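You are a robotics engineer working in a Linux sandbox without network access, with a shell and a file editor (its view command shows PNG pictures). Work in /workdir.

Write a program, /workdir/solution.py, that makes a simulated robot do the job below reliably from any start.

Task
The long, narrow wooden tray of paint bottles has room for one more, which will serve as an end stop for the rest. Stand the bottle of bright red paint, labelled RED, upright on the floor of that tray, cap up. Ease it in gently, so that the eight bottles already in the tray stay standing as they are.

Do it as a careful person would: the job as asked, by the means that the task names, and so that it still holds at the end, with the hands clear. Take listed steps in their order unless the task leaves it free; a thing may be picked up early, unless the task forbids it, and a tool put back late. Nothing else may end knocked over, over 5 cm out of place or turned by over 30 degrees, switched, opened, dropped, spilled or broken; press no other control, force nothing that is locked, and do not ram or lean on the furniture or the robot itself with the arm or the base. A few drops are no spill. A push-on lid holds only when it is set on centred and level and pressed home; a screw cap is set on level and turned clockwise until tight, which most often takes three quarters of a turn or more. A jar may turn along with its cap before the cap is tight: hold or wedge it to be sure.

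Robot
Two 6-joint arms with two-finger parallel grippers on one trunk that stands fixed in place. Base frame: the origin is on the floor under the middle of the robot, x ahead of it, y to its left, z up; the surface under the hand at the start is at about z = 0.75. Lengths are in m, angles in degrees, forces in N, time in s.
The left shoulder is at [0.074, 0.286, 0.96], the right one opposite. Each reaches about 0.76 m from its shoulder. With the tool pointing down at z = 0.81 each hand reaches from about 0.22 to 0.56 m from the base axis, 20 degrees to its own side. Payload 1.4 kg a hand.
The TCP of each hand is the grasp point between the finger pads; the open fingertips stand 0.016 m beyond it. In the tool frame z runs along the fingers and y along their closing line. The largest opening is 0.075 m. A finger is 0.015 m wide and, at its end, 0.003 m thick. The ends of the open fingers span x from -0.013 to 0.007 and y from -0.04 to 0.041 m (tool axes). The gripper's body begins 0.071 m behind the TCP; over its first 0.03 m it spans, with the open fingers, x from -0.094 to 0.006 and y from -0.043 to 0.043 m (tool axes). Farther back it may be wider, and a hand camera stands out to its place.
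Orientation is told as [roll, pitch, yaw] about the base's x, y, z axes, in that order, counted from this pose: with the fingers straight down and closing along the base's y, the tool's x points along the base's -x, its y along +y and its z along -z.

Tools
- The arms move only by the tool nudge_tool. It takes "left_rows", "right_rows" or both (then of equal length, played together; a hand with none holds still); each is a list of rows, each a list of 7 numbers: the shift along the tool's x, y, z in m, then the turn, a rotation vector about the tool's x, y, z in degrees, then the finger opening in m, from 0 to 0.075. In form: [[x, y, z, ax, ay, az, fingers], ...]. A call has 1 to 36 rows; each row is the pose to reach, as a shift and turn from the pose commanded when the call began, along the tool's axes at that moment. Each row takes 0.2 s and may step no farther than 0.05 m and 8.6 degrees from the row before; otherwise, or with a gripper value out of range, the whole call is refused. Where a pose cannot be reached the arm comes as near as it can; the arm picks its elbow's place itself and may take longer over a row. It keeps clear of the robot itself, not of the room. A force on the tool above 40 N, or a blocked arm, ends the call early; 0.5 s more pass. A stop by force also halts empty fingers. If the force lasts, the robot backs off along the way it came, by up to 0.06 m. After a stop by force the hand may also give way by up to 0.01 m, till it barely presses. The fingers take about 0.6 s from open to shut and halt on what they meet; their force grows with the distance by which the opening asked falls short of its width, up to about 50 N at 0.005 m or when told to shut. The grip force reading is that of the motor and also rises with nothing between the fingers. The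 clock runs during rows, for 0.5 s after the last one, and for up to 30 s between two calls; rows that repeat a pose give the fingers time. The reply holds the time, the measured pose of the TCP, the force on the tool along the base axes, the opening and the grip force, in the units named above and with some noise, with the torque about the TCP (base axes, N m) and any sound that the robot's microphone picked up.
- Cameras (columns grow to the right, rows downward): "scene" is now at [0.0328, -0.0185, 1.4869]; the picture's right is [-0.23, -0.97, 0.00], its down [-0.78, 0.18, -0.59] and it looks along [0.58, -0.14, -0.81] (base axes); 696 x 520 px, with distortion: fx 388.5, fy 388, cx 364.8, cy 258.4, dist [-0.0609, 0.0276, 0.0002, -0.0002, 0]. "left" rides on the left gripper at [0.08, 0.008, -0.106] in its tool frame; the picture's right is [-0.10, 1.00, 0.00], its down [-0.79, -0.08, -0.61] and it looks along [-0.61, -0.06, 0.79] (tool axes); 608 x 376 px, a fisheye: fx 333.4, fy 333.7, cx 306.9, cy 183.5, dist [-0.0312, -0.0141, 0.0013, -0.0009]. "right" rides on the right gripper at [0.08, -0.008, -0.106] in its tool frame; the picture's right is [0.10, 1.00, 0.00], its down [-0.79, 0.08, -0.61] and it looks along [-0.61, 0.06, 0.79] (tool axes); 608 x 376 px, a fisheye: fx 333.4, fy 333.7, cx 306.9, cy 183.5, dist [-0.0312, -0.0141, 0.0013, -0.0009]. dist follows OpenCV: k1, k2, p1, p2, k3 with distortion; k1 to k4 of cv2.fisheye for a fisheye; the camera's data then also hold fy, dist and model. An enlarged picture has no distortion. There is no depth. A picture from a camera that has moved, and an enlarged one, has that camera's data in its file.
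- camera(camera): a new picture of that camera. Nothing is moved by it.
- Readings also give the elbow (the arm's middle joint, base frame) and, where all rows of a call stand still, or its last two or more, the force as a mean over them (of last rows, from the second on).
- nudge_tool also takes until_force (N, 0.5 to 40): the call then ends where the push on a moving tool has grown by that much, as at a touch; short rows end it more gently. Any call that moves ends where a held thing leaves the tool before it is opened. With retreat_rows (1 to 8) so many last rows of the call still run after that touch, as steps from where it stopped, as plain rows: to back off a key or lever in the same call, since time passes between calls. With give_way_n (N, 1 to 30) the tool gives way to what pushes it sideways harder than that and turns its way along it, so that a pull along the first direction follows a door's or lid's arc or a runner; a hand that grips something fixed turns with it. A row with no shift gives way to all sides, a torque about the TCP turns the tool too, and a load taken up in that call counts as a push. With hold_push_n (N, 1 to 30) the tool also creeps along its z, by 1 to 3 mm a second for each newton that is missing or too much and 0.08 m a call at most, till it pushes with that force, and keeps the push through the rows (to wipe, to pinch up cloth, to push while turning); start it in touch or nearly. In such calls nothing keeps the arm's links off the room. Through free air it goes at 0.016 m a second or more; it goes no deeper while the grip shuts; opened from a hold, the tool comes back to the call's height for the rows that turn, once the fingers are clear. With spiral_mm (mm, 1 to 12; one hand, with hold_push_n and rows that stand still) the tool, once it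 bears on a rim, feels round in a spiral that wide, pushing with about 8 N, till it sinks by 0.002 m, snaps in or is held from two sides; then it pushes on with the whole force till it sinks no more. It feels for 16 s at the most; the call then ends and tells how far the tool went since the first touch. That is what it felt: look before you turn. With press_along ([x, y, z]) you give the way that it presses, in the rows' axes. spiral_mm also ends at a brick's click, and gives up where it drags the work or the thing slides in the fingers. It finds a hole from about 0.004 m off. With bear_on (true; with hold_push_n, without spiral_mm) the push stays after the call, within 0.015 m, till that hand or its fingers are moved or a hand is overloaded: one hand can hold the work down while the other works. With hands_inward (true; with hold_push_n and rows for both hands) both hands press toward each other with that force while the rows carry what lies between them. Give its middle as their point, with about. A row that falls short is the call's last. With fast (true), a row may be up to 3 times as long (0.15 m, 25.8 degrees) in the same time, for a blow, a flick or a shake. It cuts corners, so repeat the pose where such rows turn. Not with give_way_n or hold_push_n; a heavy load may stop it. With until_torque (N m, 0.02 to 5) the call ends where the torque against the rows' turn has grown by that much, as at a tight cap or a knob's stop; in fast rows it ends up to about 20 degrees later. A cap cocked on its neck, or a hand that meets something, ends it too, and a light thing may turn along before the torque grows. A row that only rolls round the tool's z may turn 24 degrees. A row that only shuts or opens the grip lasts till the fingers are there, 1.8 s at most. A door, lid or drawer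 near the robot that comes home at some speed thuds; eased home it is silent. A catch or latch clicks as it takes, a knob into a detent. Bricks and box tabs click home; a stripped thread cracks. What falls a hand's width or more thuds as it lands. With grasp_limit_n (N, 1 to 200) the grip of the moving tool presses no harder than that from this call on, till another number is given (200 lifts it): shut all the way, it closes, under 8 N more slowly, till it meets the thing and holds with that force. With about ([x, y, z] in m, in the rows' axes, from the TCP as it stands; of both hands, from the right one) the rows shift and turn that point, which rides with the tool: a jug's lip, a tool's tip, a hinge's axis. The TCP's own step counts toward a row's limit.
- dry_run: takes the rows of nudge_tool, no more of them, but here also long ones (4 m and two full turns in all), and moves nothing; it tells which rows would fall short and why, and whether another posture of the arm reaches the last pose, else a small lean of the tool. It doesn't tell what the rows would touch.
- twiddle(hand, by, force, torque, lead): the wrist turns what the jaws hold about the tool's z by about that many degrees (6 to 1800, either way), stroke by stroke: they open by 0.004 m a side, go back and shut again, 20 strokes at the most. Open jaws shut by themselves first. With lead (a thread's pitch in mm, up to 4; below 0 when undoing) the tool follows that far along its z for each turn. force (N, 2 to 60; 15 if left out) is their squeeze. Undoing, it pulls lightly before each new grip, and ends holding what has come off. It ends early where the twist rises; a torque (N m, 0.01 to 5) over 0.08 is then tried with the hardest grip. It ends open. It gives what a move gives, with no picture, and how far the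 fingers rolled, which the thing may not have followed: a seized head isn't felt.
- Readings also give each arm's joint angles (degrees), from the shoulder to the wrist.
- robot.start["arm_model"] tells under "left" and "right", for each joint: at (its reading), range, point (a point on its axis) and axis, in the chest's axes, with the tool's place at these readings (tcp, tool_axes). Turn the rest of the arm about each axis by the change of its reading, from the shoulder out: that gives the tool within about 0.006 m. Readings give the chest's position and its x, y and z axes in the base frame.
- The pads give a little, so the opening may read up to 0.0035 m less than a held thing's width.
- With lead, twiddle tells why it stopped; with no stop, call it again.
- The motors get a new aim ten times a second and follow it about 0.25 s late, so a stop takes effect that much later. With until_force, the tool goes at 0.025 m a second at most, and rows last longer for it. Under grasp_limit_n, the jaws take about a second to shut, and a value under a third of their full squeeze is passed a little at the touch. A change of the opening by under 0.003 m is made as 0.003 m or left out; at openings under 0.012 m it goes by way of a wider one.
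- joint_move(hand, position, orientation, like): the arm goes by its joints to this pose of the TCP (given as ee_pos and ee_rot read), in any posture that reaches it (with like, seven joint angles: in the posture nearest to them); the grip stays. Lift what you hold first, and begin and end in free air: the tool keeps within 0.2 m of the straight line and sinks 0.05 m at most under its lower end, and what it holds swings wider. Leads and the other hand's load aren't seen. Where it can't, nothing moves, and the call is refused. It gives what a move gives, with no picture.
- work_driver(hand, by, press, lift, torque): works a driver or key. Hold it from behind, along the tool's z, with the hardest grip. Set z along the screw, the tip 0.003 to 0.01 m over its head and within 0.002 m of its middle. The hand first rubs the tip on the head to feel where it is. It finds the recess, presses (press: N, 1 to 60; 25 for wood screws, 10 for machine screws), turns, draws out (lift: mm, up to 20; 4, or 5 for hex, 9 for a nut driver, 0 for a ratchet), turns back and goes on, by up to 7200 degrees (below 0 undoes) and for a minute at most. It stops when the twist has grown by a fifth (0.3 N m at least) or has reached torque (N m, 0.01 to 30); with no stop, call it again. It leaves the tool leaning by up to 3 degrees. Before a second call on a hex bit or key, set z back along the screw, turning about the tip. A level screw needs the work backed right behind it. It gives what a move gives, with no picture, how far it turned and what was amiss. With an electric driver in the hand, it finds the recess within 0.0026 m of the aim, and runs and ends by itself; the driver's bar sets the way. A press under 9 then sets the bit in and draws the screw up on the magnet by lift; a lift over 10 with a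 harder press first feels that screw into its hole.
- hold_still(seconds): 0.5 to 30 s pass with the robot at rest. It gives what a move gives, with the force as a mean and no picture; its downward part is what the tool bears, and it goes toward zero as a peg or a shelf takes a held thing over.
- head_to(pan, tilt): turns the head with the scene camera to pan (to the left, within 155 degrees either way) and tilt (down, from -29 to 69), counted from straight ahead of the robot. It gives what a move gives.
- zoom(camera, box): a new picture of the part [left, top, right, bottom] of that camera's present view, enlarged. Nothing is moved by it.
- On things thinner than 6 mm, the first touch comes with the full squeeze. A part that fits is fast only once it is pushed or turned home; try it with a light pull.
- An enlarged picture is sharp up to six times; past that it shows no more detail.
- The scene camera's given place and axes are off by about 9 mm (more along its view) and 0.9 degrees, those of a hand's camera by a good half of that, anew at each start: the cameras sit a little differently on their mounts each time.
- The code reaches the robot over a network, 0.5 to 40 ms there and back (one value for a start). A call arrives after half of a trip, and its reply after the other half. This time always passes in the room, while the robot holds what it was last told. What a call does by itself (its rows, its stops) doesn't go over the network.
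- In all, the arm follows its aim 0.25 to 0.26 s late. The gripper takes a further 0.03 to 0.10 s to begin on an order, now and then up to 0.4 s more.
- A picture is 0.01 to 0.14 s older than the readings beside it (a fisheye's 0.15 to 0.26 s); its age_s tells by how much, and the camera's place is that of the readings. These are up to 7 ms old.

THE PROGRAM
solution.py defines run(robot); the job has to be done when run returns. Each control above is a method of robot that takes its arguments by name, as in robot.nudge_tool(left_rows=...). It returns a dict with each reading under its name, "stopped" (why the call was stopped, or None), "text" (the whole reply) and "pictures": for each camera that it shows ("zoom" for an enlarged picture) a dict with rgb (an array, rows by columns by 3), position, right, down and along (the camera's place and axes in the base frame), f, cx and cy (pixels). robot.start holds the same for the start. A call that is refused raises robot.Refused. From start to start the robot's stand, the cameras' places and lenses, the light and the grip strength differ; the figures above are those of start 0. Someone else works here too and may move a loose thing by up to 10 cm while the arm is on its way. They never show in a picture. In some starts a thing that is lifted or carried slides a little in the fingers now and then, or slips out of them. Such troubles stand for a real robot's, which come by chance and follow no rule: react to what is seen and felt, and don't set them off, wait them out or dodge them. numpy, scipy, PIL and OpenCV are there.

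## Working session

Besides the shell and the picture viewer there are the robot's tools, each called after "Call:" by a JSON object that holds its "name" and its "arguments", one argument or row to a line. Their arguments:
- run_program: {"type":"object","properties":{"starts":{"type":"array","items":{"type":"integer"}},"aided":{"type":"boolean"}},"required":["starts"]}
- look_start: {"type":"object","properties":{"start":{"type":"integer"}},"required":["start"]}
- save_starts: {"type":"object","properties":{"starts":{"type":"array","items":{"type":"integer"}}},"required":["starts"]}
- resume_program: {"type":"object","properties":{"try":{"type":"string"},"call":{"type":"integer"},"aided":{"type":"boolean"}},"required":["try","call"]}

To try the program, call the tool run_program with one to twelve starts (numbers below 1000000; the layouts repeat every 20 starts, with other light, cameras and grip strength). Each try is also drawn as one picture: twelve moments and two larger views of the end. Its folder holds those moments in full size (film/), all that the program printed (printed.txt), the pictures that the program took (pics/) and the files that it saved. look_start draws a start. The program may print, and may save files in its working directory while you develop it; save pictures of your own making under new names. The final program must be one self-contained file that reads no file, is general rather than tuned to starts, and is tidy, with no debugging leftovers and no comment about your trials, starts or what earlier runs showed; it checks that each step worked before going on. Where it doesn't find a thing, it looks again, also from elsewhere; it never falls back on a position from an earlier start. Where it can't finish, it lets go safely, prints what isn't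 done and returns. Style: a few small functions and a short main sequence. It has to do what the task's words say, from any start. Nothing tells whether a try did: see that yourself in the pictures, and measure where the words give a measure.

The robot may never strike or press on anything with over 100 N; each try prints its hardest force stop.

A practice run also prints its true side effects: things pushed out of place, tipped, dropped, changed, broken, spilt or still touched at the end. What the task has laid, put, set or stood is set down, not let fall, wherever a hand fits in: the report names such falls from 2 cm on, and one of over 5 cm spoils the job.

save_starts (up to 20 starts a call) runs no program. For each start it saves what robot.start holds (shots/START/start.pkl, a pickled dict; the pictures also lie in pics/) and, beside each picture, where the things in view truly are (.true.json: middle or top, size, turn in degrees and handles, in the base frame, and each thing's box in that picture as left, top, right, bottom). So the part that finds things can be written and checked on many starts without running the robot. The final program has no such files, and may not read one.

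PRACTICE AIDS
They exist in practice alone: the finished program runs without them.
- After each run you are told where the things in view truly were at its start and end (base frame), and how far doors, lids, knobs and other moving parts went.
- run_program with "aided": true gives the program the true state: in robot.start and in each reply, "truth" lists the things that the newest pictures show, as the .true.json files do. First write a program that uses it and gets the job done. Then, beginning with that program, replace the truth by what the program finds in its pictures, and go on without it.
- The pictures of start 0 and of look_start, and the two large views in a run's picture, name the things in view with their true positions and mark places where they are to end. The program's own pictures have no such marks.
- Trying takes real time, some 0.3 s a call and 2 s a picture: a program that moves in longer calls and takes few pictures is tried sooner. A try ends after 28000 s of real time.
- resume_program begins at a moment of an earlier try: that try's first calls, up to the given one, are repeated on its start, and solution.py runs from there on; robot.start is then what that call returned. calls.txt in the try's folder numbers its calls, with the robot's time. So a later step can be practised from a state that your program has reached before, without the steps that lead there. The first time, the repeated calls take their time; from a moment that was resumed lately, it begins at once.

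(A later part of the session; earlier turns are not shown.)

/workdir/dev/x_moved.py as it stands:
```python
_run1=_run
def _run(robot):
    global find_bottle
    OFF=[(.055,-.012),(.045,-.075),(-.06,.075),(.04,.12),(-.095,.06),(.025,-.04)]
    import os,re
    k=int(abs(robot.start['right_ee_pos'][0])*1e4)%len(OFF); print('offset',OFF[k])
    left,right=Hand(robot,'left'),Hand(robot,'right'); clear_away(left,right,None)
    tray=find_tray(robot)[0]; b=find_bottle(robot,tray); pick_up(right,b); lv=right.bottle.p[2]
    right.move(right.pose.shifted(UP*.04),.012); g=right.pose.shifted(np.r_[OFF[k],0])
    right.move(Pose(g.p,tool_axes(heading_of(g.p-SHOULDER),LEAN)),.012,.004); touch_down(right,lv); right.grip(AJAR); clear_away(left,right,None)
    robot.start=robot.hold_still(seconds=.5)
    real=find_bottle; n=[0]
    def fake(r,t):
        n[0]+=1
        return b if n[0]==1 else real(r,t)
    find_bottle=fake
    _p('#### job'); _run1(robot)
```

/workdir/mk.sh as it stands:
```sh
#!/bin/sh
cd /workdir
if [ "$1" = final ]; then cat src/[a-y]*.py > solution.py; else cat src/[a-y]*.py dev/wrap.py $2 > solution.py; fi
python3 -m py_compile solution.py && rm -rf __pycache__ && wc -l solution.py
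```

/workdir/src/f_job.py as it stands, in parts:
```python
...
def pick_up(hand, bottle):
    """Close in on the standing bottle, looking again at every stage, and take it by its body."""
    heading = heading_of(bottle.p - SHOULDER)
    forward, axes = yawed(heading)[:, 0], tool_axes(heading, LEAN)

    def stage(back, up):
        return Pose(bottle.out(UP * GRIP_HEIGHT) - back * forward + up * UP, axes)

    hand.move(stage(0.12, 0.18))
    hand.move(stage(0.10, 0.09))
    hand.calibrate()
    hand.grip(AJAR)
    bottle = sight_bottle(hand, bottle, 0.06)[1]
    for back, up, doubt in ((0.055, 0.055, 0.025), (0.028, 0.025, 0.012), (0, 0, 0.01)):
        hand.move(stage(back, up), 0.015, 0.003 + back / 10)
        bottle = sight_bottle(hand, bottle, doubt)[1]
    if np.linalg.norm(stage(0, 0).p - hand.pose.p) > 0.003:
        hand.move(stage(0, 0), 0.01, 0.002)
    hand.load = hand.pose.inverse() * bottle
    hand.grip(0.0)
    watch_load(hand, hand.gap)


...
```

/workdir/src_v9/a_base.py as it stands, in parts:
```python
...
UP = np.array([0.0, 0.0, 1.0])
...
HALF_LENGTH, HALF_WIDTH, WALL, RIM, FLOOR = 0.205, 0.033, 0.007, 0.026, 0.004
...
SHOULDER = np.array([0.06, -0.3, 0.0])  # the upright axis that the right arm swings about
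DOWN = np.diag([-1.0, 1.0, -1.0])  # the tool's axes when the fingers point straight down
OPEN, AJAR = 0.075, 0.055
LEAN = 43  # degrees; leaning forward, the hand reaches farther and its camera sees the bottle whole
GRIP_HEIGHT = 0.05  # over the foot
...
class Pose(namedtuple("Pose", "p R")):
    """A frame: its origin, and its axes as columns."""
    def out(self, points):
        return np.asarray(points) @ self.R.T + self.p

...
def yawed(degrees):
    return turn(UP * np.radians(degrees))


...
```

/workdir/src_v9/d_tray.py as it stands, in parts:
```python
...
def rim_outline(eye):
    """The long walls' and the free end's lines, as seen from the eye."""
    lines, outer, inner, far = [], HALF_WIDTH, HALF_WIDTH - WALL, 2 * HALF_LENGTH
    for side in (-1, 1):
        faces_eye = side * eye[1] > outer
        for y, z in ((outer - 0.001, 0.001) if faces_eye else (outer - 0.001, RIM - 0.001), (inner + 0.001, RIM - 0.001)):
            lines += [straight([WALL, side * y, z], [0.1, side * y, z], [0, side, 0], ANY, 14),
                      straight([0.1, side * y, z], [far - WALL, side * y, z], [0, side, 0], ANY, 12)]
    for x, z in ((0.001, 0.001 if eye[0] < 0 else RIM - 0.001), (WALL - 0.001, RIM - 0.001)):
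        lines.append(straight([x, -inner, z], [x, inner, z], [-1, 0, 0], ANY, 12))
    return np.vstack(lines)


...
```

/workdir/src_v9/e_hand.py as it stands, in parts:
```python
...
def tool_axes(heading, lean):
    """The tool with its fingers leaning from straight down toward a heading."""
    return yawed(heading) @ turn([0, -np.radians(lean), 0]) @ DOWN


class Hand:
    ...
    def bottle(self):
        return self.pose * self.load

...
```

Call:
{"name": "run_program", "arguments": {
  "starts": [3,4],
  "aided": true
}}

```text
start 3: the program ran to its end; ended at 134 s after 142 calls; force stops 0; side effects: none; picture: runs/013_start3/film.png
truly, at the start (base frame, m): red paint bottle middle [0.44, -0.359, 0.793], turned 111.0 degrees; bottle tray top [0.495, 0.212, 0.754], turned -135.0 degrees; brown paint flip lid middle [0.416, 0.133, 0.849], turned to -0.0 degrees (shut 0.0, open 150.0); red paint flip lid middle [0.441, -0.359, 0.845], turned to -0.0 degrees (shut 0.0, open 150.0); brown paint bottle cap middle [0.416, 0.133, 0.836], turned -135.0 degrees; red paint bottle cap middle [0.44, -0.359, 0.832], turned 111.0 degrees; black paint flip lid middle [0.445, 0.162, 0.849], turned to -0.0 degrees (shut 0.0, open 150.0); black paint bottle cap middle [0.445, 0.162, 0.836], turned -135.0 degrees; brown paint bottle middle [0.416, 0.133, 0.797], turned -135.0 degrees; orange-tipped pen middle [0.407, -0.349, 0.755], turned 119.0 degrees; teal paint flip lid middle [0.536, -0.365, 0.845], turned to -0.0 degrees (shut 0.0, open 150.0); black paint bottle middle [0.445, 0.162, 0.797], turned -135.0 degrees; white paint flip lid middle [0.474, 0.191, 0.849], turned to -0.0 degrees (shut 0.0, open 150.0); teal paint bottle cap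 middle [0.536, -0.365, 0.832], turned 143.0 degrees; white paint bottle cap middle [0.474, 0.191, 0.836], turned -135.0 degrees; butterfly painting middle [0.484, -0.205, 0.758], turned -135.0 degrees
truly, at the end (base frame, m): red paint bottle middle [0.348, -0.298, 0.793], turned 118.0 degrees; red paint flip lid middle [0.348, -0.298, 0.845], turned to -0.0 degrees (shut 0.0, open 150.0); rose window painting middle [0.344, -0.459, 0.758], turned -138.0 degrees; rubber stamp middle [0.191, -0.728, 0.913], turned -125.0 degrees; red paint bottle cap middle [0.348, -0.298, 0.832], turned 118.0 degrees; yellow paint flip lid middle [0.515, -0.432, 0.845], turned to -0.0 degrees (shut 0.0, open 150.0); yellow paint bottle cap middle [0.515, -0.432, 0.832], turned -178.0 degrees; orange-tipped pen cap middle [0.436, -0.397, 0.755], turned 119.0 degrees; orange-tipped pen middle [0.407, -0.349, 0.755], turned 119.0 degrees; short dotting tool middle [0.461, -0.561, 0.754], turned -17.0 degrees; yellow paint bottle middle [0.515, -0.432, 0.793], turned -178.0 degrees; teal paint flip lid middle [0.536, -0.365, 0.845], turned to -0.0 degrees (shut 0.0, open 150.0); teal paint bottle cap middle [0.536, -0.365, 0.832], turned 143.0 degrees; mount-board title card middle [0.088, -0.795, 0.881], turned -139.0 degrees; teal paint bottle middle [0.536, -0.365, 0.793], turned 143.0 degrees; red-tipped pen middle [0.54, -0.513, 0.755], turned 143.0 degrees
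truly, parts that move: brown paint flip lid turns from 0 (shut) to 150 (open) degrees: -0 at the start, -0 to -0 on the way, -0 at the end; red paint flip lid turns from 0 (shut) to 150 (open) degrees: -0 at the start, -0 to -0 on the way, -0 at the end; black paint flip lid turns from 0 (shut) to 150 (open) degrees: -0 at the start, -0 to -0 on the way, -0 at the end; teal paint flip lid turns from 0 (shut) to 150 (open) degrees: -0 at the start, -0 to -0 on the way, -0 at the end; white paint flip lid turns from 0 (shut) to 150 (open) degrees: -0 at the start, -0 to -0 on the way, -0 at the end; yellow paint flip lid turns from 0 (shut) to 150 (open) degrees: -0 at the start, -0 to -0 on the way, -0 at the end; pink paint flip lid turns from 0 (shut) to 150 (open) degrees: -0 at the start, -0 to -0 on the way, -0 at the end
offset (-0.095, 0.06)
Attempt 1: the red bottle is not where it was
Attempt 2: the right arm cannot reach [ 0.2 -0.3  1. ]
Attempt 3: the right arm cannot reach [ 0.2 -0.3  1. ]
Attempt 4: the right arm cannot reach [ 0.2 -0.3  1. ]
Attempt 5: the right arm cannot reach [ 0.2 -0.3  1. ]
Attempt 6: the right arm cannot reach [ 0.2 -0.3  1. ]
Attempt 7: the right arm cannot reach [ 0.2 -0.3  1. ]
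Attempt 8: the right arm cannot reach [ 0.2 -0.3  1. ]
Not done: the red bottle does not stand in the tray.

start 4: the program ran to its end; ended at 123 s after 139 calls; force stops 0; side effects: none; picture: runs/013_start4/film.png
truly, at the start (base frame, m): red paint bottle middle [0.476, -0.324, 0.793], turned 111.0 degrees; bottle tray top [0.53, 0.247, 0.754], turned -135.0 degrees; brown paint flip lid middle [0.451, 0.169, 0.849], turned to -0.0 degrees (shut 0.0, open 150.0); brown paint bottle cap middle [0.451, 0.168, 0.836], turned -135.0 degrees; black paint flip lid middle [0.48, 0.198, 0.849], turned to -0.0 degrees (shut 0.0, open 150.0); black paint bottle cap middle [0.48, 0.197, 0.836], turned -135.0 degrees; brown paint bottle middle [0.451, 0.168, 0.797], turned -135.0 degrees; white paint flip lid middle [0.509, 0.227, 0.849], turned to -0.0 degrees (shut 0.0, open 150.0); black paint bottle middle [0.48, 0.197, 0.797], turned -135.0 degrees; white paint bottle cap middle [0.509, 0.226, 0.836], turned -135.0 degrees; white paint bottle middle [0.509, 0.226, 0.797], turned -135.0 degrees; pink paint flip lid middle [0.538, 0.256, 0.849], turned to -0.0 degrees (shut 0.0, open 150.0); pink paint bottle cap middle [0.538, 0.255, 0.836], turned -135.0 degrees; rubber stamp middle [0.226, -0.693, 0.913], turned -125.0 degrees; pink paint bottle middle [0.538, 0.255, 0.797], turned -135.0 degrees; purple paint flip lid middle [0.567, 0.285, 0.849], turned to -0.0 degrees (shut 0.0, open 150.0)
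truly, at the end (base frame, m): red paint bottle middle [0.416, 0.133, 0.797], turned 165.0 degrees; rubber stamp middle [0.226, -0.693, 0.913], turned -125.0 degrees; rose window painting middle [0.379, -0.424, 0.758], turned -138.0 degrees; mount-board title card middle [0.124, -0.76, 0.881], turned -139.0 degrees; short dotting tool middle [0.496, -0.526, 0.754], turned -17.0 degrees; orange-tipped pen cap middle [0.469, -0.362, 0.755], turned 119.0 degrees; orange-tipped pen middle [0.44, -0.315, 0.755], turned 119.0 degrees; yellow paint flip lid middle [0.557, -0.398, 0.845], turned to -0.0 degrees (shut 0.0, open 150.0); ink pad lid middle [0.215, -0.823, 0.894], turned to -0.0 degrees (shut 0.0, open 175.0); yellow paint bottle cap middle [0.557, -0.398, 0.832], turned -177.0 degrees; ink pad middle [0.216, -0.824, 0.886], turned -135.0 degrees; card drawer middle [0.179, -0.767, 0.771], slid to 0.0 (shut 0.0, open 0.24); yellow paint bottle middle [0.557, -0.398, 0.793], turned -177.0 degrees; white paint flip lid middle [0.509, 0.227, 0.849], turned to -0.0 degrees (shut 0.0, open 150.0); teal paint flip lid middle [0.573, -0.329, 0.845], turned to 0.0 degrees (shut 0.0, open 150.0); black paint flip lid middle [0.48, 0.198, 0.849], turned to -0.0 degrees (shut 0.0, open 150.0)
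truly, parts that move: brown paint flip lid turns from 0 (shut) to 150 (open) degrees: -0 at the start, -0 to -0 on the way, -0 at the end; black paint flip lid turns from 0 (shut) to 150 (open) degrees: -0 at the start, -0 to -0 on the way, -0 at the end; white paint flip lid turns from 0 (shut) to 150 (open) degrees: -0 at the start, -0 to -0 on the way, -0 at the end; pink paint flip lid turns from 0 (shut) to 150 (open) degrees: -0 at the start, -0 to -0 on the way, -0 at the end; purple paint flip lid turns from 0 (shut) to 150 (open) degrees: -0 at the start, -0 to -0 on the way, -0 at the end; red paint flip lid turns from 0 (shut) to 150 (open) degrees: -0 at the start, -0 to -0 on the way, -0 at the end; yellow paint flip lid turns from 0 (shut) to 150 (open) degrees: -0 at the start, -0 to -0 on the way, -0 at the end; ink pad lid turns from 0 (shut) to 175 (open) degrees: -0 at the start, -0 to -0 on the way, -0 at the end
offset (0.045, -0.075)
Attempt 1: the red bottle is not where it was
The red bottle stands in the tray.
```

```bash
cd /workdir; sed -n '/#### job/,$p' runs/013_start3/dbg.txt | head -70; grep -n "joint" runs/013_start3/calls.txt | tail -3; tail -5 runs/013_start3/calls.txt
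```

```text
#### job
== clear_away
[44] left t 45.2 at [ 240.3  479.6 1021.3] err [ 0.3 -0.4  1.3] rot [-0.3, -0.1, 39.9] gap 0.0751 0.1 
[45] right t 46.0 at [ 240.2 -481.8 1020.6] err [ 0.2 -1.8  0.6] rot [0.1, 0.2, -40.3] gap 0.0751 0.0 
== find_tray
   [48] fit_tray 0.61 [352.9  61.3 747. ] moved [ 9.2  0.9 -2.7] yaw 45.6 tilt 0.6
   [48] fit_tray 0.12 [655.8 401.5 746.4] moved [-19.5  -3.   -4.3] yaw -133.0 tilt 0.7
   [48] row_stands True
== pick_up
[49] right t 50.7 at [ 329.5 -345.5  981.7] err [ 2.2 -1.1  0.6] rot [0.1, -42.5, -9.5] gap 0.0751 0.1 
[50] right t 52.1 at [ 348.  -347.6  893.6] err [1.  0.1 2.5] rot [-0.5, -43.6, -9.0] gap 0.0751 0.1 
   mount [ 1.3  4.5 -1.9] [ 0. -0. -0.]
[52] right t 53.4 at [ 347.6 -347.8  891.8] err [-0.4 -0.2 -1.8] rot [-0.4, -43.7, -9.1] gap 0.0551 0.1 
== clear_away
[57] left t 56.5 at [ 240.6  480.9 1021.4] err [0.6 0.9 1.4] rot [0.1, -0.3, 39.8] gap 0.0751 0.0 
[58] right t 57.6 at [ 346.7 -346.3  972.5] err [-0.8  1.5 -7.5] rot [-0.4, -42.6, -8.9] gap 0.0751 0.1 
[59] right t 60.0 at [ 239.7 -478.4 1023.4] err [-0.3  1.6  3.4] rot [0.7, -0.7, -40.1] gap 0.0751 0.1 
== find_tray
   [62] fit_tray 0.62 [353.3  61.3 746.5] moved [ 0.4  0.  -0.4] yaw 45.6 tilt 0.6
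   [62] row_stands True
== find_bottle
   [65] find_bottle [0.0, 0.33, 0.0, 0.33, 0.73, 0.04] [ 354.3 -305.1  750.5] axis [-1.   0.9] in tray [-261.  -257.     7.8]
== pick_up
[66] right t 65.5 at [ 233.6 -324.   988.9] err [  0.2 -21.8   8.4] rot [2.1, -37.9, -6.8] gap 0.0751 0.0 
[67] right t 66.2 at [ 233.6 -324.   988.8] err [  0.2 -21.8   8.3] rot [2.1, -37.8, -6.9] gap 0.0751 0.2 
[68] right t 67.0 at [ 233.6 -324.   988.8] err [  0.2 -21.8   8.3] rot [2.1, -37.8, -6.9] gap 0.0751 0.1 
== clear_away
[69] left t 67.7 at [ 240.5  480.6 1020.9] err [0.5 0.6 0.9] rot [0.2, -0.2, 40.2] gap 0.0751 0.0 
[70] right t 70.1 at [ 238.4 -477.4 1015.8] err [-1.6  2.6 -4.2] rot [0.0, -0.4, -39.4] gap 0.0751 0.0 
== find_tray
   [73] fit_tray 0.62 [353.5  61.4 746.1] moved [ 0.2  0.1 -0.4] yaw 45.6 tilt 0.6
   [73] row_stands True
== find_bottle
   [76] find_bottle [0.74, 0.04] [ 354.4 -305.2  750.1] axis [-0.9  0.9] in tray [-261.2 -257.2    8. ]
== pick_up
[77] right t 75.7 at [ 236.9 -324.1  988.1] err [  3.3 -21.8   8. ] rot [2.3, -37.9, -7.2] gap 0.0751 0.1 
[78] right t 76.5 at [ 237.  -324.   988.4] err [  3.4 -21.7   8.3] rot [2.3, -38.0, -7.1] gap 0.0751 0.0 
[79] right t 77.2 at [ 237.  -323.9  988.3] err [  3.4 -21.6   8.2] rot [2.3, -38.0, -7.1] gap 0.0751 0.0 
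== clear_away
[80] left t 77.9 at [ 240.2  481.  1019.9] err [ 0.2  1.  -0.1] rot [0.1, 0.0, 40.2] gap 0.0751 0.0 
[81] right t 80.3 at [ 239.8 -480.  1017.5] err [-0.2  0.  -2.5] rot [0.1, -0.5, -39.8] gap 0.0751 0.0 
== find_tray
   [84] fit_tray 0.61 [353.4  61.3 746.2] moved [-0.1 -0.   0.1] yaw 45.6 tilt 0.6
   [84] row_stands True
== find_bottle
   [87] find_bottle [0.74, 0.03] [ 354.4 -305.2  750.2] axis [-1.  1.] in tray [-261.1 -257.2    7.9]
== pick_up
[88] right t 85.9 at [ 235.9 -321.7  989.9] err [  2.3 -19.5   9.7] rot [1.7, -38.5, -6.1] gap 0.0751 0.1 
[89] right t 86.6 at [ 235.9 -321.6  989.9] err [  2.3 -19.4   9.7] rot [1.7, -38.5, -6.1] gap 0.0751 0.1 
[90] right t 87.4 at [ 235.9 -321.6  989.8] err [  2.3 -19.4   9.6] rot [1.7, -38.5, -6.1] gap 0.0751 0.0 
== clear_away
[91] left t 88.1 at [ 240.1  480.2 1019.3] err [ 0.1  0.2 -0.7] rot [0.1, 0.1, 40.1] gap 0.0751 0.2 
[92] right t 90.4 at [ 240.3 -477.2 1018.6] err [ 0.3  2.8 -1.4] rot [0.3, -0.1, -39.5] gap 0.0751 0.0 
== find_tray
   [95] fit_tray 0.62 [353.3  61.4 746.2] moved [-0.  0. -0.] yaw 45.6 tilt 0.6
   [95] row_stands True
== find_bottle
   [98] find_bottle [0.74, 0.05] [ 354.4 -305.2  750.2] axis [-0.9  0.9] in tray [-261.  -257.3    8. ]
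== pick_up
[99] right t 95.8 at [ 233.9 -327.9  985.6] err [  0.3 -25.6   5.4] rot [2.3, -37.1, -8.1] gap 0.0751 0.1 
[100] right t 96.6 at [ 233.9 -327.8  985.6] err [  0.3 -25.5   5.4] rot [2.3, -37.1, -8.1] gap 0.0751 0.1 
[101] right t 97.3 at [ 233.9 -327.8  985.6] err [  0.3 -25.5   5.4] rot [2.3, -37.1, -8.1] gap 0.0751 0.0 
== clear_away
[102] left t 98.1 at [ 239.9  479.9 1019.1] err [-0.1 -0.1 -0.9] rot [0.1, 0.2, 40.1] gap 0.0751 0.1 
[103] right t 100.4 at [ 242.1 -477.8 1020.5] err [2.1 2.2 0.5] rot [0.0, -0.1, -39.5] gap 0.0751 0.2 
== find_tray
   [106] fit_tray 0.62 [353.3  61.3 746.5] moved [ 0.  -0.1  0.2] yaw 45.6 tilt 0.6
   [106] row_stands True
== find_bottle
   [109] find_bottle [0.74, 0.05] [ 354.3 -305.1  750.5] axis [-0.9  0.9] in tray [-261.  -257.     7.8]
138 131.6 s camera
139 131.7 s zoom
140 133.4 s head_to
141 133.4 s camera
142 133.5 s zoom
```

```bash
cd /workdir; python3 - <<'E'
p='src/f_job.py'; s=open(p).read()
s=s.replace("""    forward, axes = yawed(heading)[:, 0], tool_axes(heading, LEAN)

    def stage(back, up):
        return Pose(bottle.out(UP * GRIP_HEIGHT) - back * forward + up * UP, axes)
""","""    forward, axes = yawed(heading)[:, 0], tool_axes(heading, LEAN)
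    room = max((bottle.p - SHOULDER) @ forward - NEAREST, 0)

    def stage(back, up):
        return Pose(bottle.out(UP * GRIP_HEIGHT) - min(back, room) * forward + up * UP, axes)
""")
open(p,'w').write(s)
p='src/a_base.py'; s=open(p).read()
s=s.replace("""DOWN = np.diag""","""NEAREST = 0.23  # the hand keeps this far from that axis, or the arm would fold onto itself
DOWN = np.diag""")
open(p,'w').write(s)
p='src/d_tray.py'; s=open(p).read()
s=s.replace("""        faces_eye = side * eye[1] > outer
        for y, z in ((outer - 0.001, 0.001) if faces_eye else (outer - 0.001, RIM - 0.001), (inner + 0.001, RIM - 0.001)):
""","""        faces_eye = side * eye[1] > outer
        for y, z in ((outer - 0.001, 0.001 if faces_eye else RIM - 0.001), (inner + 0.001, RIM - 0.001)):
""")
open(p,'w').write(s)
E
./mk.sh dev dev/x_moved.py; awk 'length>120{print FILENAME": "FNR": "length}' src/*.py
```

```text
871 solution.py
```

Call:
{"name": "run_program", "arguments": {
  "starts": [3],
  "aided": true
}}

```text
start 3: the program ran to its end; ended at 179 s after 192 calls; force stops 0; side effects: none; picture: runs/014_start3/film.png
truly, at the start (base frame, m): red paint bottle middle [0.44, -0.359, 0.793], turned 111.0 degrees; bottle tray top [0.495, 0.212, 0.754], turned -135.0 degrees; brown paint flip lid middle [0.416, 0.133, 0.849], turned to -0.0 degrees (shut 0.0, open 150.0); red paint flip lid middle [0.441, -0.359, 0.845], turned to -0.0 degrees (shut 0.0, open 150.0); brown paint bottle cap middle [0.416, 0.133, 0.836], turned -135.0 degrees; red paint bottle cap middle [0.44, -0.359, 0.832], turned 111.0 degrees; black paint flip lid middle [0.445, 0.162, 0.849], turned to -0.0 degrees (shut 0.0, open 150.0); black paint bottle cap middle [0.445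, 0.162, 0.836], turned -135.0 degrees; brown paint bottle middle [0.416, 0.133, 0.797], turned -135.0 degrees; orange-tipped pen middle [0.407, -0.349, 0.755], turned 119.0 degrees; teal paint flip lid middle [0.536, -0.365, 0.845], turned to -0.0 degrees (shut 0.0, open 150.0); black paint bottle middle [0.445, 0.162, 0.797], turned -135.0 degrees; white paint flip lid middle [0.474, 0.191, 0.849], turned to -0.0 degrees (shut 0.0, open 150.0); teal paint bottle cap middle [0.536, -0.365, 0.832], turned 143.0 degrees; white paint bottle cap middle [0.474, 0.191, 0.836], turned -135.0 degrees; butterfly painting middle [0.484, -0.205, 0.758], turned -135.0 degrees
truly, at the end (base frame, m): red paint bottle middle [0.349, -0.299, 0.793], turned 119.0 degrees; red paint flip lid middle [0.349, -0.299, 0.845], turned to -0.0 degrees (shut 0.0, open 150.0); red paint bottle cap middle [0.349, -0.299, 0.832], turned 119.0 degrees; rose window painting middle [0.344, -0.459, 0.758], turned -138.0 degrees; rubber stamp middle [0.191, -0.728, 0.913], turned -125.0 degrees; yellow paint flip lid middle [0.515, -0.432, 0.845], turned to -0.0 degrees (shut 0.0, open 150.0); yellow paint bottle cap middle [0.515, -0.432, 0.832], turned -178.0 degrees; orange-tipped pen cap middle [0.436, -0.397, 0.755], turned 119.0 degrees; orange-tipped pen middle [0.407, -0.349, 0.755], turned 119.0 degrees; short dotting tool middle [0.461, -0.561, 0.754], turned -17.0 degrees; teal paint flip lid middle [0.536, -0.365, 0.845], turned to -0.0 degrees (shut 0.0, open 150.0); yellow paint bottle middle [0.515, -0.432, 0.793], turned -178.0 degrees; teal paint bottle cap middle [0.536, -0.365, 0.832], turned 143.0 degrees; mount-board title card middle [0.088, -0.795, 0.881], turned -139.0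 degrees; teal paint bottle middle [0.536, -0.365, 0.793], turned 143.0 degrees; red-tipped pen middle [0.54, -0.513, 0.755], turned 143.0 degrees
truly, parts that move: brown paint flip lid turns from 0 (shut) to 150 (open) degrees: -0 at the start, -0 to -0 on the way, -0 at the end; red paint flip lid turns from 0 (shut) to 150 (open) degrees: -0 at the start, -0 to -0 on the way, -0 at the end; black paint flip lid turns from 0 (shut) to 150 (open) degrees: -0 at the start, -0 to -0 on the way, -0 at the end; teal paint flip lid turns from 0 (shut) to 150 (open) degrees: -0 at the start, -0 to -0 on the way, -0 at the end; white paint flip lid turns from 0 (shut) to 150 (open) degrees: -0 at the start, -0 to -0 on the way, -0 at the end; yellow paint flip lid turns from 0 (shut) to 150 (open) degrees: -0 at the start, -0 to -0 on the way, -0 at the end; pink paint flip lid turns from 0 (shut) to 150 (open) degrees: -0 at the start, -0 to -0 on the way, -0 at the end
offset (-0.095, 0.06)
Attempt 1: the red bottle is not where it was
Attempt 2: the right arm cannot reach [ 0.3 -0.3  0.8]
Attempt 3: the right arm cannot reach [ 0.3 -0.3  0.8]
Attempt 4: the right arm cannot reach [ 0.3 -0.3  0.9]
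Attempt 5: the right arm cannot reach [ 0.3 -0.3  0.9]
Attempt 6: the right arm cannot reach [ 0.3 -0.3  0.8]
Attempt 7: the right arm cannot reach [ 0.3 -0.3  0.8]
Attempt 8: the right arm cannot reach [ 0.3 -0.3  0.8]
Not done: the red bottle does not stand in the tray.
```

```bash
cd /workdir; sed -n '/#### job/,$p' runs/014_start3/dbg.txt | sed -n 20,75p | cut -c1-220
```

```text
   [62] row_stands True
== find_bottle
   [65] find_bottle [0.0, 0.25, 0.0, 0.36, 0.73, 0.03] [ 354.8 -305.8  750.6] axis [-1.   0.9] in tray [-260.9 -258.1    7.8]
== pick_up
[66] right t 64.7 at [ 288.2 -305.5  983.4] err [-0.9 -1.8  2.8] rot [0.0, -42.3, -1.0] gap 0.0748 0.1 
[67] right t 66.1 at [ 290.4 -306.8  890.1] err [ 1.3 -3.1 -0.5] rot [-0.2, -43.3, -1.1] gap 0.0748 0.1 
   mount [ 1.3  4.8 -2.2] [ 0.  -0.  -0.1]
[69] right t 67.4 at [ 290.7 -306.7  889.2] err [ 0.3  0.1 -0.9] rot [-0.2, -43.4, -1.0] gap 0.0548 0.0 
   [70] sight_bottle [0.77, 0.77] [ 348.7 -303.   745.8] axis [-0.2  2.9] tcp in bottle [-57.4 -11.1 143.2] load axis 2.8 43.1
[71] right t 68.7 at [ 291.7 -299.3  849.8] err [-1.8  0.  -1. ] rot [-0.1, -43.3, -0.9] gap 0.0548 0.1 
   [72] sight_bottle [0.72, 0.73] [ 350.6 -300.2  744.8] axis [-0.2  3. ] tcp in bottle [-58.5  -4.6 105.2] load axis 2.9 43.0
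[73] right t 69.7 at [ 293.4 -298.6  843.5] err [-29.   -1.6  23.8] rot [0.0, -42.4, -1.2] gap 0.0548 0.2 
[74] right t 70.4 at [ 293.3 -298.6  843.5] err [-29.1  -1.6  23.8] rot [0.0, -42.4, -1.2] gap 0.0548 0.0 
[75] right t 71.1 at [ 293.3 -298.6  843.5] err [-29.1  -1.6  23.8] rot [0.0, -42.4, -1.2] gap 0.0548 0.0 
== clear_away
[76] right t 72.9 at [ 294.  -297.4  920.2] err [ 0.7  1.2 -3.3] rot [0.0, -42.5, -1.3] gap 0.0548 0.1 
[77] left t 73.6 at [ 241.3  481.5 1020.6] err [1.3 1.5 0.6] rot [-0.1, -0.4, 40.1] gap 0.0751 0.0 
[78] right t 74.5 at [ 294.9 -297.5  984. ] err [ 0.9 -0.1  4. ] rot [0.1, -43.0, -1.4] gap 0.0748 0.1 
[79] right t 77.2 at [ 241.6 -476.9 1020.6] err [1.6 3.1 0.6] rot [0.1, -0.4, -39.5] gap 0.0748 0.1 
== find_tray
   [82] fit_tray 0.62 [353.2  61.2 746.6] moved [ 0.1 -0.  -0.1] yaw 45.6 tilt 0.6
   [82] row_stands True
== find_bottle
   [85] find_bottle [0.73, 0.03] [ 354.8 -305.8  750.6] axis [-1.   0.9] in tray [-261.  -258.1    7.8]
== pick_up
[86] right t 82.8 at [ 288.1 -306.3  981.4] err [-1.  -2.6  0.9] rot [0.3, -42.1, -1.5] gap 0.0748 0.0 
[87] right t 83.9 at [ 288.8 -305.8  942.8] err [-0.3 -2.1 52.3] rot [-0.1, -42.8, -1.4] gap 0.0748 0.1 
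[88] right t 84.8 at [ 291.8 -302.7  892.5] err [2.7 1.  2. ] rot [0.1, -43.4, -1.2] gap 0.0748 0.0 
   mount [ 1.6  4.5 -2. ] [-0.   0.  -0.1]
[90] right t 86.1 at [ 291.3 -302.9  891.1] err [-0.5 -0.2 -1.4] rot [0.1, -43.1, -1.2] gap 0.0548 0.0 
   [91] sight_bottle [0.78, 0.78] [ 348.4 -303.   745.4] axis [-0.2  2.9] tcp in bottle [-56.6  -7.4 145.7] load axis 3.0 42.9
[92] right t 87.5 at [ 292.9 -300.6  850.5] err [-0.4 -1.2  0.1] rot [0.2, -43.1, -1.0] gap 0.0548 0.0 
   [93] sight_bottle [0.73, 0.73] [ 350.6 -300.   744.4] axis [-0.5  2.9] tcp in bottle [-56.8  -6.1 106.4] load axis 3.1 42.6
[94] right t 88.4 at [ 295.7 -300.3  844.9] err [-26.5  -3.4  25.6] rot [0.2, -42.9, -1.0] gap 0.0548 0.0 
[95] right t 89.1 at [ 295.7 -300.3  844.8] err [-26.5  -3.4  25.5] rot [0.2, -42.9, -1.0] gap 0.0548 0.0 
[96] right t 89.8 at [ 295.6 -300.3  844.8] err [-26.6  -3.4  25.5] rot [0.2, -42.9, -1.0] gap 0.0548 0.0 
== clear_away
[97] right t 91.6 at [ 296.9 -299.4  919.6] err [ 1.3  0.9 -5.2] rot [0.1, -42.6, -1.0] gap 0.0548 0.1 
[98] left t 92.3 at [ 240.3  480.4 1019.2] err [ 0.3  0.4 -0.8] rot [-0.1, 0.0, 40.0] gap 0.0751 0.2 
[99] right t 93.5 at [ 296.4 -298.6  981.9] err [-0.5  0.8  1.9] rot [-0.4, -43.0, -0.8] gap 0.0748 0.0 
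[100] right t 96.1 at [ 240.7 -479.8 1020.8] err [0.7 0.2 0.8] rot [0.5, -0.2, -39.6] gap 0.0748 0.0 
== find_tray
   [103] fit_tray 0.62 [353.1  61.2 746.6] moved [-0.  0.  0.] yaw 45.6 tilt 0.6
   [103] row_stands True
== find_bottle
   [106] find_bottle [0.73, 0.03] [ 354.8 -305.8  750.6] axis [-1.   0.9] in tray [-260.9 -258.1    7.8]
== pick_up
[107] right t 101.7 at [ 287.8 -305.5  984.3] err [-1.3 -1.8  3.7] rot [0.2, -42.3, -1.6] gap 0.0748 0.1 
[108] right t 102.7 at [ 288.9 -305.1  943.4] err [-0.2 -1.4 52.8] rot [-0.2, -42.9, -1.2] gap 0.0748 0.2 
[109] right t 103.4 at [ 288.9 -305.   943.3] err [-0.2 -1.3 52.7] rot [-0.2, -42.8, -1.2] gap 0.0748 0.0 
[110] right t 104.2 at [ 288.8 -305.   943.3] err [-0.3 -1.3 52.7] rot [-0.2, -42.8, -1.2] gap 0.0748 0.1 
== clear_away
[111] left t 104.9 at [ 239.9  479.7 1019.2] err [-0.1 -0.3 -0.8] rot [0.0, 0.2, 40.0] gap 0.0751 0.1 
[112] right t 105.8 at [ 287.1 -305.1  977.3] err [-1.7 -0.1 -2.7] rot [-0.2, -42.8, -1.2] gap 0.0748 0.1 
[113] right t 108.4 at [ 241.5 -478.8 1022.4] err [1.5 1.2 2.4] rot [0.5, -0.3, -39.8] gap 0.0748 0.1 
== find_tray
```

```bash
cd /workdir; sed -i 's/^NEAREST = 0.23 /NEAREST = 0.265 /' src/a_base.py; grep NEAREST src/*.py; ./mk.sh dev dev/x_moved.py
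```

```text
src/a_base.py:NEAREST = 0.265  # the hand keeps this far from that axis, or the arm would fold onto itself
src/f_job.py:    room = max((bottle.p - SHOULDER) @ forward - NEAREST, 0)
871 solution.py
```

Call:
{"name": "run_program", "arguments": {
  "starts": [3],
  "aided": true
}}

```text
start 3: the program ran to its end; ended at 166 s after 180 calls; force stops 0; side effects: none; picture: runs/015_start3/film.png
truly, at the start (base frame, m): red paint bottle middle [0.44, -0.359, 0.793], turned 111.0 degrees; bottle tray top [0.495, 0.212, 0.754], turned -135.0 degrees; brown paint flip lid middle [0.416, 0.133, 0.849], turned to -0.0 degrees (shut 0.0, open 150.0); red paint flip lid middle [0.441, -0.359, 0.845], turned to -0.0 degrees (shut 0.0, open 150.0); brown paint bottle cap middle [0.416, 0.133, 0.836], turned -135.0 degrees; red paint bottle cap middle [0.44, -0.359, 0.832], turned 111.0 degrees; black paint flip lid middle [0.445, 0.162, 0.849], turned to -0.0 degrees (shut 0.0, open 150.0); black paint bottle cap middle [0.445, 0.162, 0.836], turned -135.0 degrees; brown paint bottle middle [0.416, 0.133, 0.797], turned -135.0 degrees; orange-tipped pen middle [0.407, -0.349, 0.755], turned 119.0 degrees; teal paint flip lid middle [0.536, -0.365, 0.845], turned to -0.0 degrees (shut 0.0, open 150.0); black paint bottle middle [0.445, 0.162, 0.797], turned -135.0 degrees; white paint flip lid middle [0.474, 0.191, 0.849], turned to -0.0 degrees (shut 0.0, open 150.0); teal paint bottle cap middle [0.536, -0.365, 0.832], turned 143.0 degrees; white paint bottle cap middle [0.474, 0.191, 0.836], turned -135.0 degrees; butterfly painting middle [0.484, -0.205, 0.758], turned -135.0 degrees
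truly, at the end (base frame, m): red paint bottle middle [0.381, 0.098, 0.797], turned 171.0 degrees; rubber stamp middle [0.191, -0.728, 0.913], turned -125.0 degrees; rose window painting middle [0.344, -0.459, 0.758], turned -138.0 degrees; yellow paint flip lid middle [0.515, -0.432, 0.845], turned to -0.0 degrees (shut 0.0, open 150.0); yellow paint bottle cap middle [0.515, -0.432, 0.832], turned -178.0 degrees; orange-tipped pen middle [0.402, -0.351, 0.755], turned 122.0 degrees; orange-tipped pen cap middle [0.433, -0.397, 0.755], turned 122.0 degrees; short dotting tool middle [0.461, -0.561, 0.754], turned -17.0 degrees; teal paint flip lid middle [0.536, -0.365, 0.845], turned to -0.0 degrees (shut 0.0, open 150.0); yellow paint bottle middle [0.515, -0.432, 0.793], turned -178.0 degrees; teal paint bottle cap middle [0.536, -0.365, 0.832], turned 143.0 degrees; mount-board title card middle [0.088, -0.795, 0.881], turned -139.0 degrees; teal paint bottle middle [0.536, -0.365, 0.793], turned 143.0 degrees; red-tipped pen middle [0.54, -0.513, 0.755], turned 143.0 degrees; ink pad lid middle [0.18, -0.859, 0.894], turned to -0.0 degrees (shut 0.0, open 175.0); ink pad middle [0.18, -0.859, 0.886], turned -135.0 degrees
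truly, parts that move: brown paint flip lid turns from 0 (shut) to 150 (open) degrees: -0 at the start, -0 to -0 on the way, -0 at the end; red paint flip lid turns from 0 (shut) to 150 (open) degrees: -0 at the start, -0 to -0 on the way, -0 at the end; black paint flip lid turns from 0 (shut) to 150 (open) degrees: -0 at the start, -0 to -0 on the way, -0 at the end; teal paint flip lid turns from 0 (shut) to 150 (open) degrees: -0 at the start, -0 to -0 on the way, -0 at the end; white paint flip lid turns from 0 (shut) to 150 (open) degrees: -0 at the start, -0 to -0 on the way, -0 at the end; yellow paint flip lid turns from 0 (shut) to 150 (open) degrees: -0 at the start, -0 to -0 on the way, -0 at the end; pink paint flip lid turns from 0 (shut) to 150 (open) degrees: -0 at the start, -0 to -0 on the way, -0 at the end; purple paint flip lid turns from 0 (shut) to 150 (open) degrees: -0 at the start, -0 to -0 on the way, -0 at the end
offset (-0.095, 0.06)
Attempt 1: the red bottle is not where it was
Attempt 2: the right arm cannot reach [ 0.3 -0.3  0.8]
Attempt 3: the right arm cannot reach [ 0.3 -0.3  0.8]
The red bottle stands in the tray.
```

```bash
cd /workdir; ./mk.sh final; python3 -m pyflakes solution.py 2>&1 | head; grep -n "truth\|open(\|pickle" solution.py; md5sum solution.py
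```

```text
797 solution.py
python3.13: No module named pyflakes
17f3f70181723b6e2f3c0dbcb4f4eda0  solution.py
```

Call:
{"name": "run_program", "arguments": {
  "starts": [100,101,102,103,104,105,106,107,108,109,110,111],
  "aided": false
}}

```text
start 100: the program ran to its end; ended at 72 s after 78 calls; force stops 0; side effects: none; picture: runs/016_start100/film.png
truly, at the start (base frame, m): red paint bottle middle [0.44, -0.359, 0.793], turned 111.0 degrees; bottle tray top [0.495, 0.212, 0.754], turned -135.0 degrees; brown paint flip lid middle [0.416, 0.133, 0.849], turned to -0.0 degrees (shut 0.0, open 150.0); brown paint bottle cap middle [0.416, 0.133, 0.836], turned -135.0 degrees; black paint flip lid middle [0.445, 0.162, 0.849], turned to -0.0 degrees (shut 0.0, open 150.0); black paint bottle cap middle [0.445, 0.162, 0.836], turned -135.0 degrees; brown paint bottle middle [0.416, 0.133, 0.797], turned -135.0 degrees; white paint flip lid middle [0.474, 0.191, 0.849], turned to -0.0 degrees (shut 0.0, open 150.0); white paint bottle cap middle [0.474, 0.191, 0.836], turned -135.0 degrees; black paint bottle middle [0.445, 0.162, 0.797], turned -135.0 degrees; pink paint flip lid middle [0.502, 0.22, 0.849], turned to -0.0 degrees (shut 0.0, open 150.0); white paint bottle middle [0.474, 0.191, 0.797], turned -135.0 degrees; pink paint bottle cap middle [0.503, 0.22, 0.836], turned -135.0 degrees; pink paint bottle middle [0.503, 0.22, 0.797], turned -135.0 degrees; purple paint flip lid middle [0.531, 0.249, 0.849], turned to -0.0 degrees (shut 0.0, open 150.0); purple paint bottle cap middle [0.532, 0.249, 0.836], turned -135.0 degrees
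truly, at the end (base frame, m): red paint bottle middle [0.38, 0.098, 0.797], turned 174.0 degrees; rubber stamp middle [0.191, -0.728, 0.913], turned -125.0 degrees; rose window painting middle [0.344, -0.459, 0.758], turned -138.0 degrees; yellow paint flip lid middle [0.515, -0.432, 0.845], turned to -0.0 degrees (shut 0.0, open 150.0); yellow paint bottle cap middle [0.515, -0.432, 0.832], turned -178.0 degrees; orange-tipped pen cap middle [0.435, -0.397, 0.755], turned 119.0 degrees; orange-tipped pen middle [0.407, -0.349, 0.755], turned 119.0 degrees; short dotting tool middle [0.461, -0.561, 0.754], turned -17.0 degrees; mount-board title card middle [0.088, -0.795, 0.881], turned -139.0 degrees; yellow paint bottle middle [0.515, -0.432, 0.793], turned -178.0 degrees; teal paint flip lid middle [0.536, -0.365, 0.845], turned to -0.0 degrees (shut 0.0, open 150.0); teal paint bottle cap middle [0.536, -0.365, 0.832], turned 143.0 degrees; ink pad lid middle [0.18, -0.859, 0.894], turned to -0.0 degrees (shut 0.0, open 175.0); ink pad middle [0.18, -0.859, 0.886], turned -135.0 degrees; red-tipped pen middle [0.54, -0.513, 0.755], turned 143.0 degrees; teal paint bottle middle [0.536, -0.365, 0.793], turned 143.0 degrees
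truly, parts that move: brown paint flip lid turns from 0 (shut) to 150 (open) degrees: -0 at the start, -0 to -0 on the way, -0 at the end; black paint flip lid turns from 0 (shut) to 150 (open) degrees: -0 at the start, -0 to -0 on the way, -0 at the end; white paint flip lid turns from 0 (shut) to 150 (open) degrees: -0 at the start, -0 to -0 on the way, -0 at the end; pink paint flip lid turns from 0 (shut) to 150 (open) degrees: -0 at the start, -0 to -0 on the way, -0 at the end; purple paint flip lid turns from 0 (shut) to 150 (open) degrees: -0 at the start, -0 to -0 on the way, -0 at the end; red paint flip lid turns from 0 (shut) to 150 (open) degrees: -0 at the start, -0 to -0 on the way, -0 at the end; yellow paint flip lid turns from 0 (shut) to 150 (open) degrees: -0 at the start, -0 to -0 on the way, -0 at the end; teal paint flip lid turns from 0 (shut) to 150 (open) degrees: -0 at the start, -0 to -0 on the way, -0 at the end
The red bottle stands in the tray.

start 101: the program ran to its end; ended at 73 s after 79 calls; force stops 0; side effects: none; picture: runs/016_start101/film.png
truly, at the start (base frame, m): red paint bottle middle [0.476, -0.324, 0.793], turned 111.0 degrees; red paint flip lid middle [0.476, -0.324, 0.845], turned to -0.0 degrees (shut 0.0, open 150.0); red paint bottle cap middle [0.476, -0.324, 0.832], turned 111.0 degrees; butterfly painting middle [0.519, -0.17, 0.758], turned -135.0 degrees; orange-tipped pen middle [0.443, -0.314, 0.755], turned 119.0 degrees; brown paint flip lid middle [0.451, 0.169, 0.849], turned to -0.0 degrees (shut 0.0, open 150.0); brown paint bottle cap middle [0.451, 0.168, 0.836], turned -135.0 degrees; teal paint flip lid middle [0.571, -0.33, 0.845], turned to -0.0 degrees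 (shut 0.0, open 150.0); teal paint bottle cap middle [0.572, -0.33, 0.832], turned 143.0 degrees; orange-tipped pen cap middle [0.471, -0.361, 0.755], turned 119.0 degrees; black paint flip lid middle [0.48, 0.198, 0.849], turned to -0.0 degrees (shut 0.0, open 150.0); black paint bottle cap middle [0.48, 0.197, 0.836], turned -135.0 degrees; brown paint bottle middle [0.451, 0.168, 0.797], turned -135.0 degrees; teal paint bottle middle [0.572, -0.33, 0.793], turned 143.0 degrees; yellow paint flip lid middle [0.55, -0.396, 0.845], turned to -0.0 degrees (shut 0.0, open 150.0); rose window painting middle [0.379, -0.424, 0.758], turned -138.0 degrees
truly, at the end (base frame, m): red paint bottle middle [0.416, 0.134, 0.797], turned 161.0 degrees; rubber stamp middle [0.226, -0.693, 0.913], turned -125.0 degrees; rose window painting middle [0.379, -0.424, 0.758], turned -138.0 degrees; mount-board title card middle [0.124, -0.76, 0.881], turned -139.0 degrees; ink pad lid middle [0.215, -0.823, 0.894], turned to -0.0 degrees (shut 0.0, open 175.0); ink pad middle [0.216, -0.824, 0.886], turned -135.0 degrees; short dotting tool middle [0.496, -0.526, 0.754], turned -17.0 degrees; yellow paint flip lid middle [0.55, -0.396, 0.845], turned to -0.0 degrees (shut 0.0, open 150.0); orange-tipped pen cap middle [0.47, -0.362, 0.755], turned 119.0 degrees; yellow paint bottle cap middle [0.55, -0.397, 0.832], turned -178.0 degrees; orange-tipped pen middle [0.442, -0.314, 0.755], turned 119.0 degrees; card drawer middle [0.179, -0.767, 0.771], slid to 0.0 (shut 0.0, open 0.24); white paint flip lid middle [0.509, 0.227, 0.849], turned to -0.0 degrees (shut 0.0, open 150.0); black paint flip lid middle [0.48, 0.198, 0.849], turned to -0.0 degrees (shut 0.0, open 150.0);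 yellow paint bottle middle [0.55, -0.397, 0.793], turned -178.0 degrees; pink paint flip lid middle [0.538, 0.256, 0.849], turned to -0.0 degrees (shut 0.0, open 150.0)
truly, parts that move: red paint flip lid turns from 0 (shut) to 150 (open) degrees: -0 at the start, -0 to -0 on the way, -0 at the end; brown paint flip lid turns from 0 (shut) to 150 (open) degrees: -0 at the start, -0 to -0 on the way, -0 at the end; teal paint flip lid turns from 0 (shut) to 150 (open) degrees: -0 at the start, -0 to -0 on the way, -0 at the end; black paint flip lid turns from 0 (shut) to 150 (open) degrees: -0 at the start, -0 to -0 on the way, -0 at the end; yellow paint flip lid turns from 0 (shut) to 150 (open) degrees: -0 at the start, -0 to -0 on the way, -0 at the end; ink pad lid turns from 0 (shut) to 175 (open) degrees: -0 at the start, -0 to -0 on the way, -0 at the end; card drawer slides from 0 (shut) to 240 (open) mm: 0 at the start, 0 to 0 on the way, 0 at the end; white paint flip lid turns from 0 (shut) to 150 (open) degrees: -0 at the start, -0 to -0 on the way, -0 at the end
The red bottle stands in the tray.

start 102: the program ran to its end; ended at 288 s after 301 calls; force stops 0; side effects: none; picture: runs/016_start102/film.png
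truly, at the start (base frame, m): red paint bottle middle [0.476, -0.253, 0.793], turned 111.0 degrees; bottle tray top [0.53, 0.318, 0.754], turned -135.0 degrees; rubber stamp middle [0.226, -0.622, 0.913], turned -125.0 degrees; brown paint flip lid middle [0.451, 0.239, 0.849], turned to -0.0 degrees (shut 0.0, open 150.0); brown paint bottle cap middle [0.451, 0.239, 0.836], turned -135.0 degrees; short dotting tool middle [0.496, -0.455, 0.754], turned -17.0 degrees; rose window painting middle [0.379, -0.353, 0.758], turned -138.0 degrees; black paint flip lid middle [0.48, 0.268, 0.849], turned to -0.0 degrees (shut 0.0, open 150.0); brown paint bottle middle [0.451, 0.239, 0.797], turned -135.0 degrees; black paint bottle cap middle [0.48, 0.268, 0.836], turned -135.0 degrees; black paint bottle middle [0.48, 0.268, 0.797], turned -135.0 degrees; white paint flip lid middle [0.509, 0.297, 0.849], turned to -0.0 degrees (shut 0.0, open 150.0); ink pad middle [0.216, -0.753, 0.886], turned -135.0 degrees; white paint bottle cap middle [0.509, 0.297, 0.836], turned -135.0 degrees; yellow paint flip lid middle [0.55, -0.326, 0.845], turned to -0.0 degrees (shut 0.0, open 150.0); yellow paint bottle cap middle [0.55, -0.326, 0.832], turned -178.0 degrees
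truly, at the end (base frame, m): red paint bottle middle [0.423, 0.214, 0.797], turned 167.0 degrees; rubber stamp middle [0.226, -0.622, 0.913], turned -125.0 degrees; mount-board title card middle [0.124, -0.689, 0.881], turned -139.0 degrees; ink pad lid middle [0.215, -0.753, 0.894], turned to -0.0 degrees (shut 0.0, open 175.0); ink pad middle [0.216, -0.753, 0.886], turned -135.0 degrees; rose window painting middle [0.379, -0.353, 0.758], turned -138.0 degrees; card drawer middle [0.179, -0.697, 0.771], slid to 0.0 (shut 0.0, open 0.24); brown paint flip lid middle [0.451, 0.239, 0.849], turned to -0.0 degrees (shut 0.0, open 150.0); black paint flip lid middle [0.48, 0.268, 0.849], turned to -0.0 degrees (shut 0.0, open 150.0); red paint flip lid middle [0.423, 0.214, 0.849], turned to -0.0 degrees (shut 0.0, open 150.0); brown paint bottle cap middle [0.451, 0.239, 0.836], turned -135.0 degrees; white paint flip lid middle [0.509, 0.297, 0.849], turned to -0.0 degrees (shut 0.0, open 150.0); black paint bottle cap middle [0.48, 0.268, 0.836], turned -135.0 degrees; red paint bottle cap middle [0.423, 0.214, 0.836], turned 167.0 degrees; white paint bottle cap middle [0.509, 0.297, 0.836], turned -135.0 degrees; short dotting tool middle [0.496, -0.455, 0.754], turned -17.0 degrees
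truly, parts that move: brown paint flip lid turns from 0 (shut) to 150 (open) degrees: -0 at the start, -0 to -0 on the way, -0 at the end; black paint flip lid turns from 0 (shut) to 150 (open) degrees: -0 at the start, -0 to -0 on the way, -0 at the end; white paint flip lid turns from 0 (shut) to 150 (open) degrees: -0 at the start, -0 to -0 on the way, -0 at the end; yellow paint flip lid turns from 0 (shut) to 150 (open) degrees: -0 at the start, -0 to -0 on the way, -0 at the end; card drawer slides from 0 (shut) to 240 (open) mm: 0 at the start, 0 to 0 on the way, 0 at the end; red paint flip lid turns from 0 (shut) to 150 (open) degrees: -0 at the start, -0 to -0 on the way, -0 at the end; pink paint flip lid turns from 0 (shut) to 150 (open) degrees: -0 at the start, -0 to -0 on the way, -0 at the end; teal paint flip lid turns from 0 (shut) to 150 (open) degrees: -0 at the start, -0 to -0 on the way, -0 at the end
Attempt 1: the right arm cannot reach [0.43 0.22 0.86]
Attempt 2: the hand's camera does not find the tray
Attempt 3: the hand's camera does not find the tray
Attempt 4: the hand's camera does not find the tray
Attempt 5: the hand's camera does not find the tray
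The red bottle stands in the tray.

start 103: the program ran to its end; ended at 68 s after 78 calls; force stops 0; side effects: none; picture: runs/016_start103/film.png
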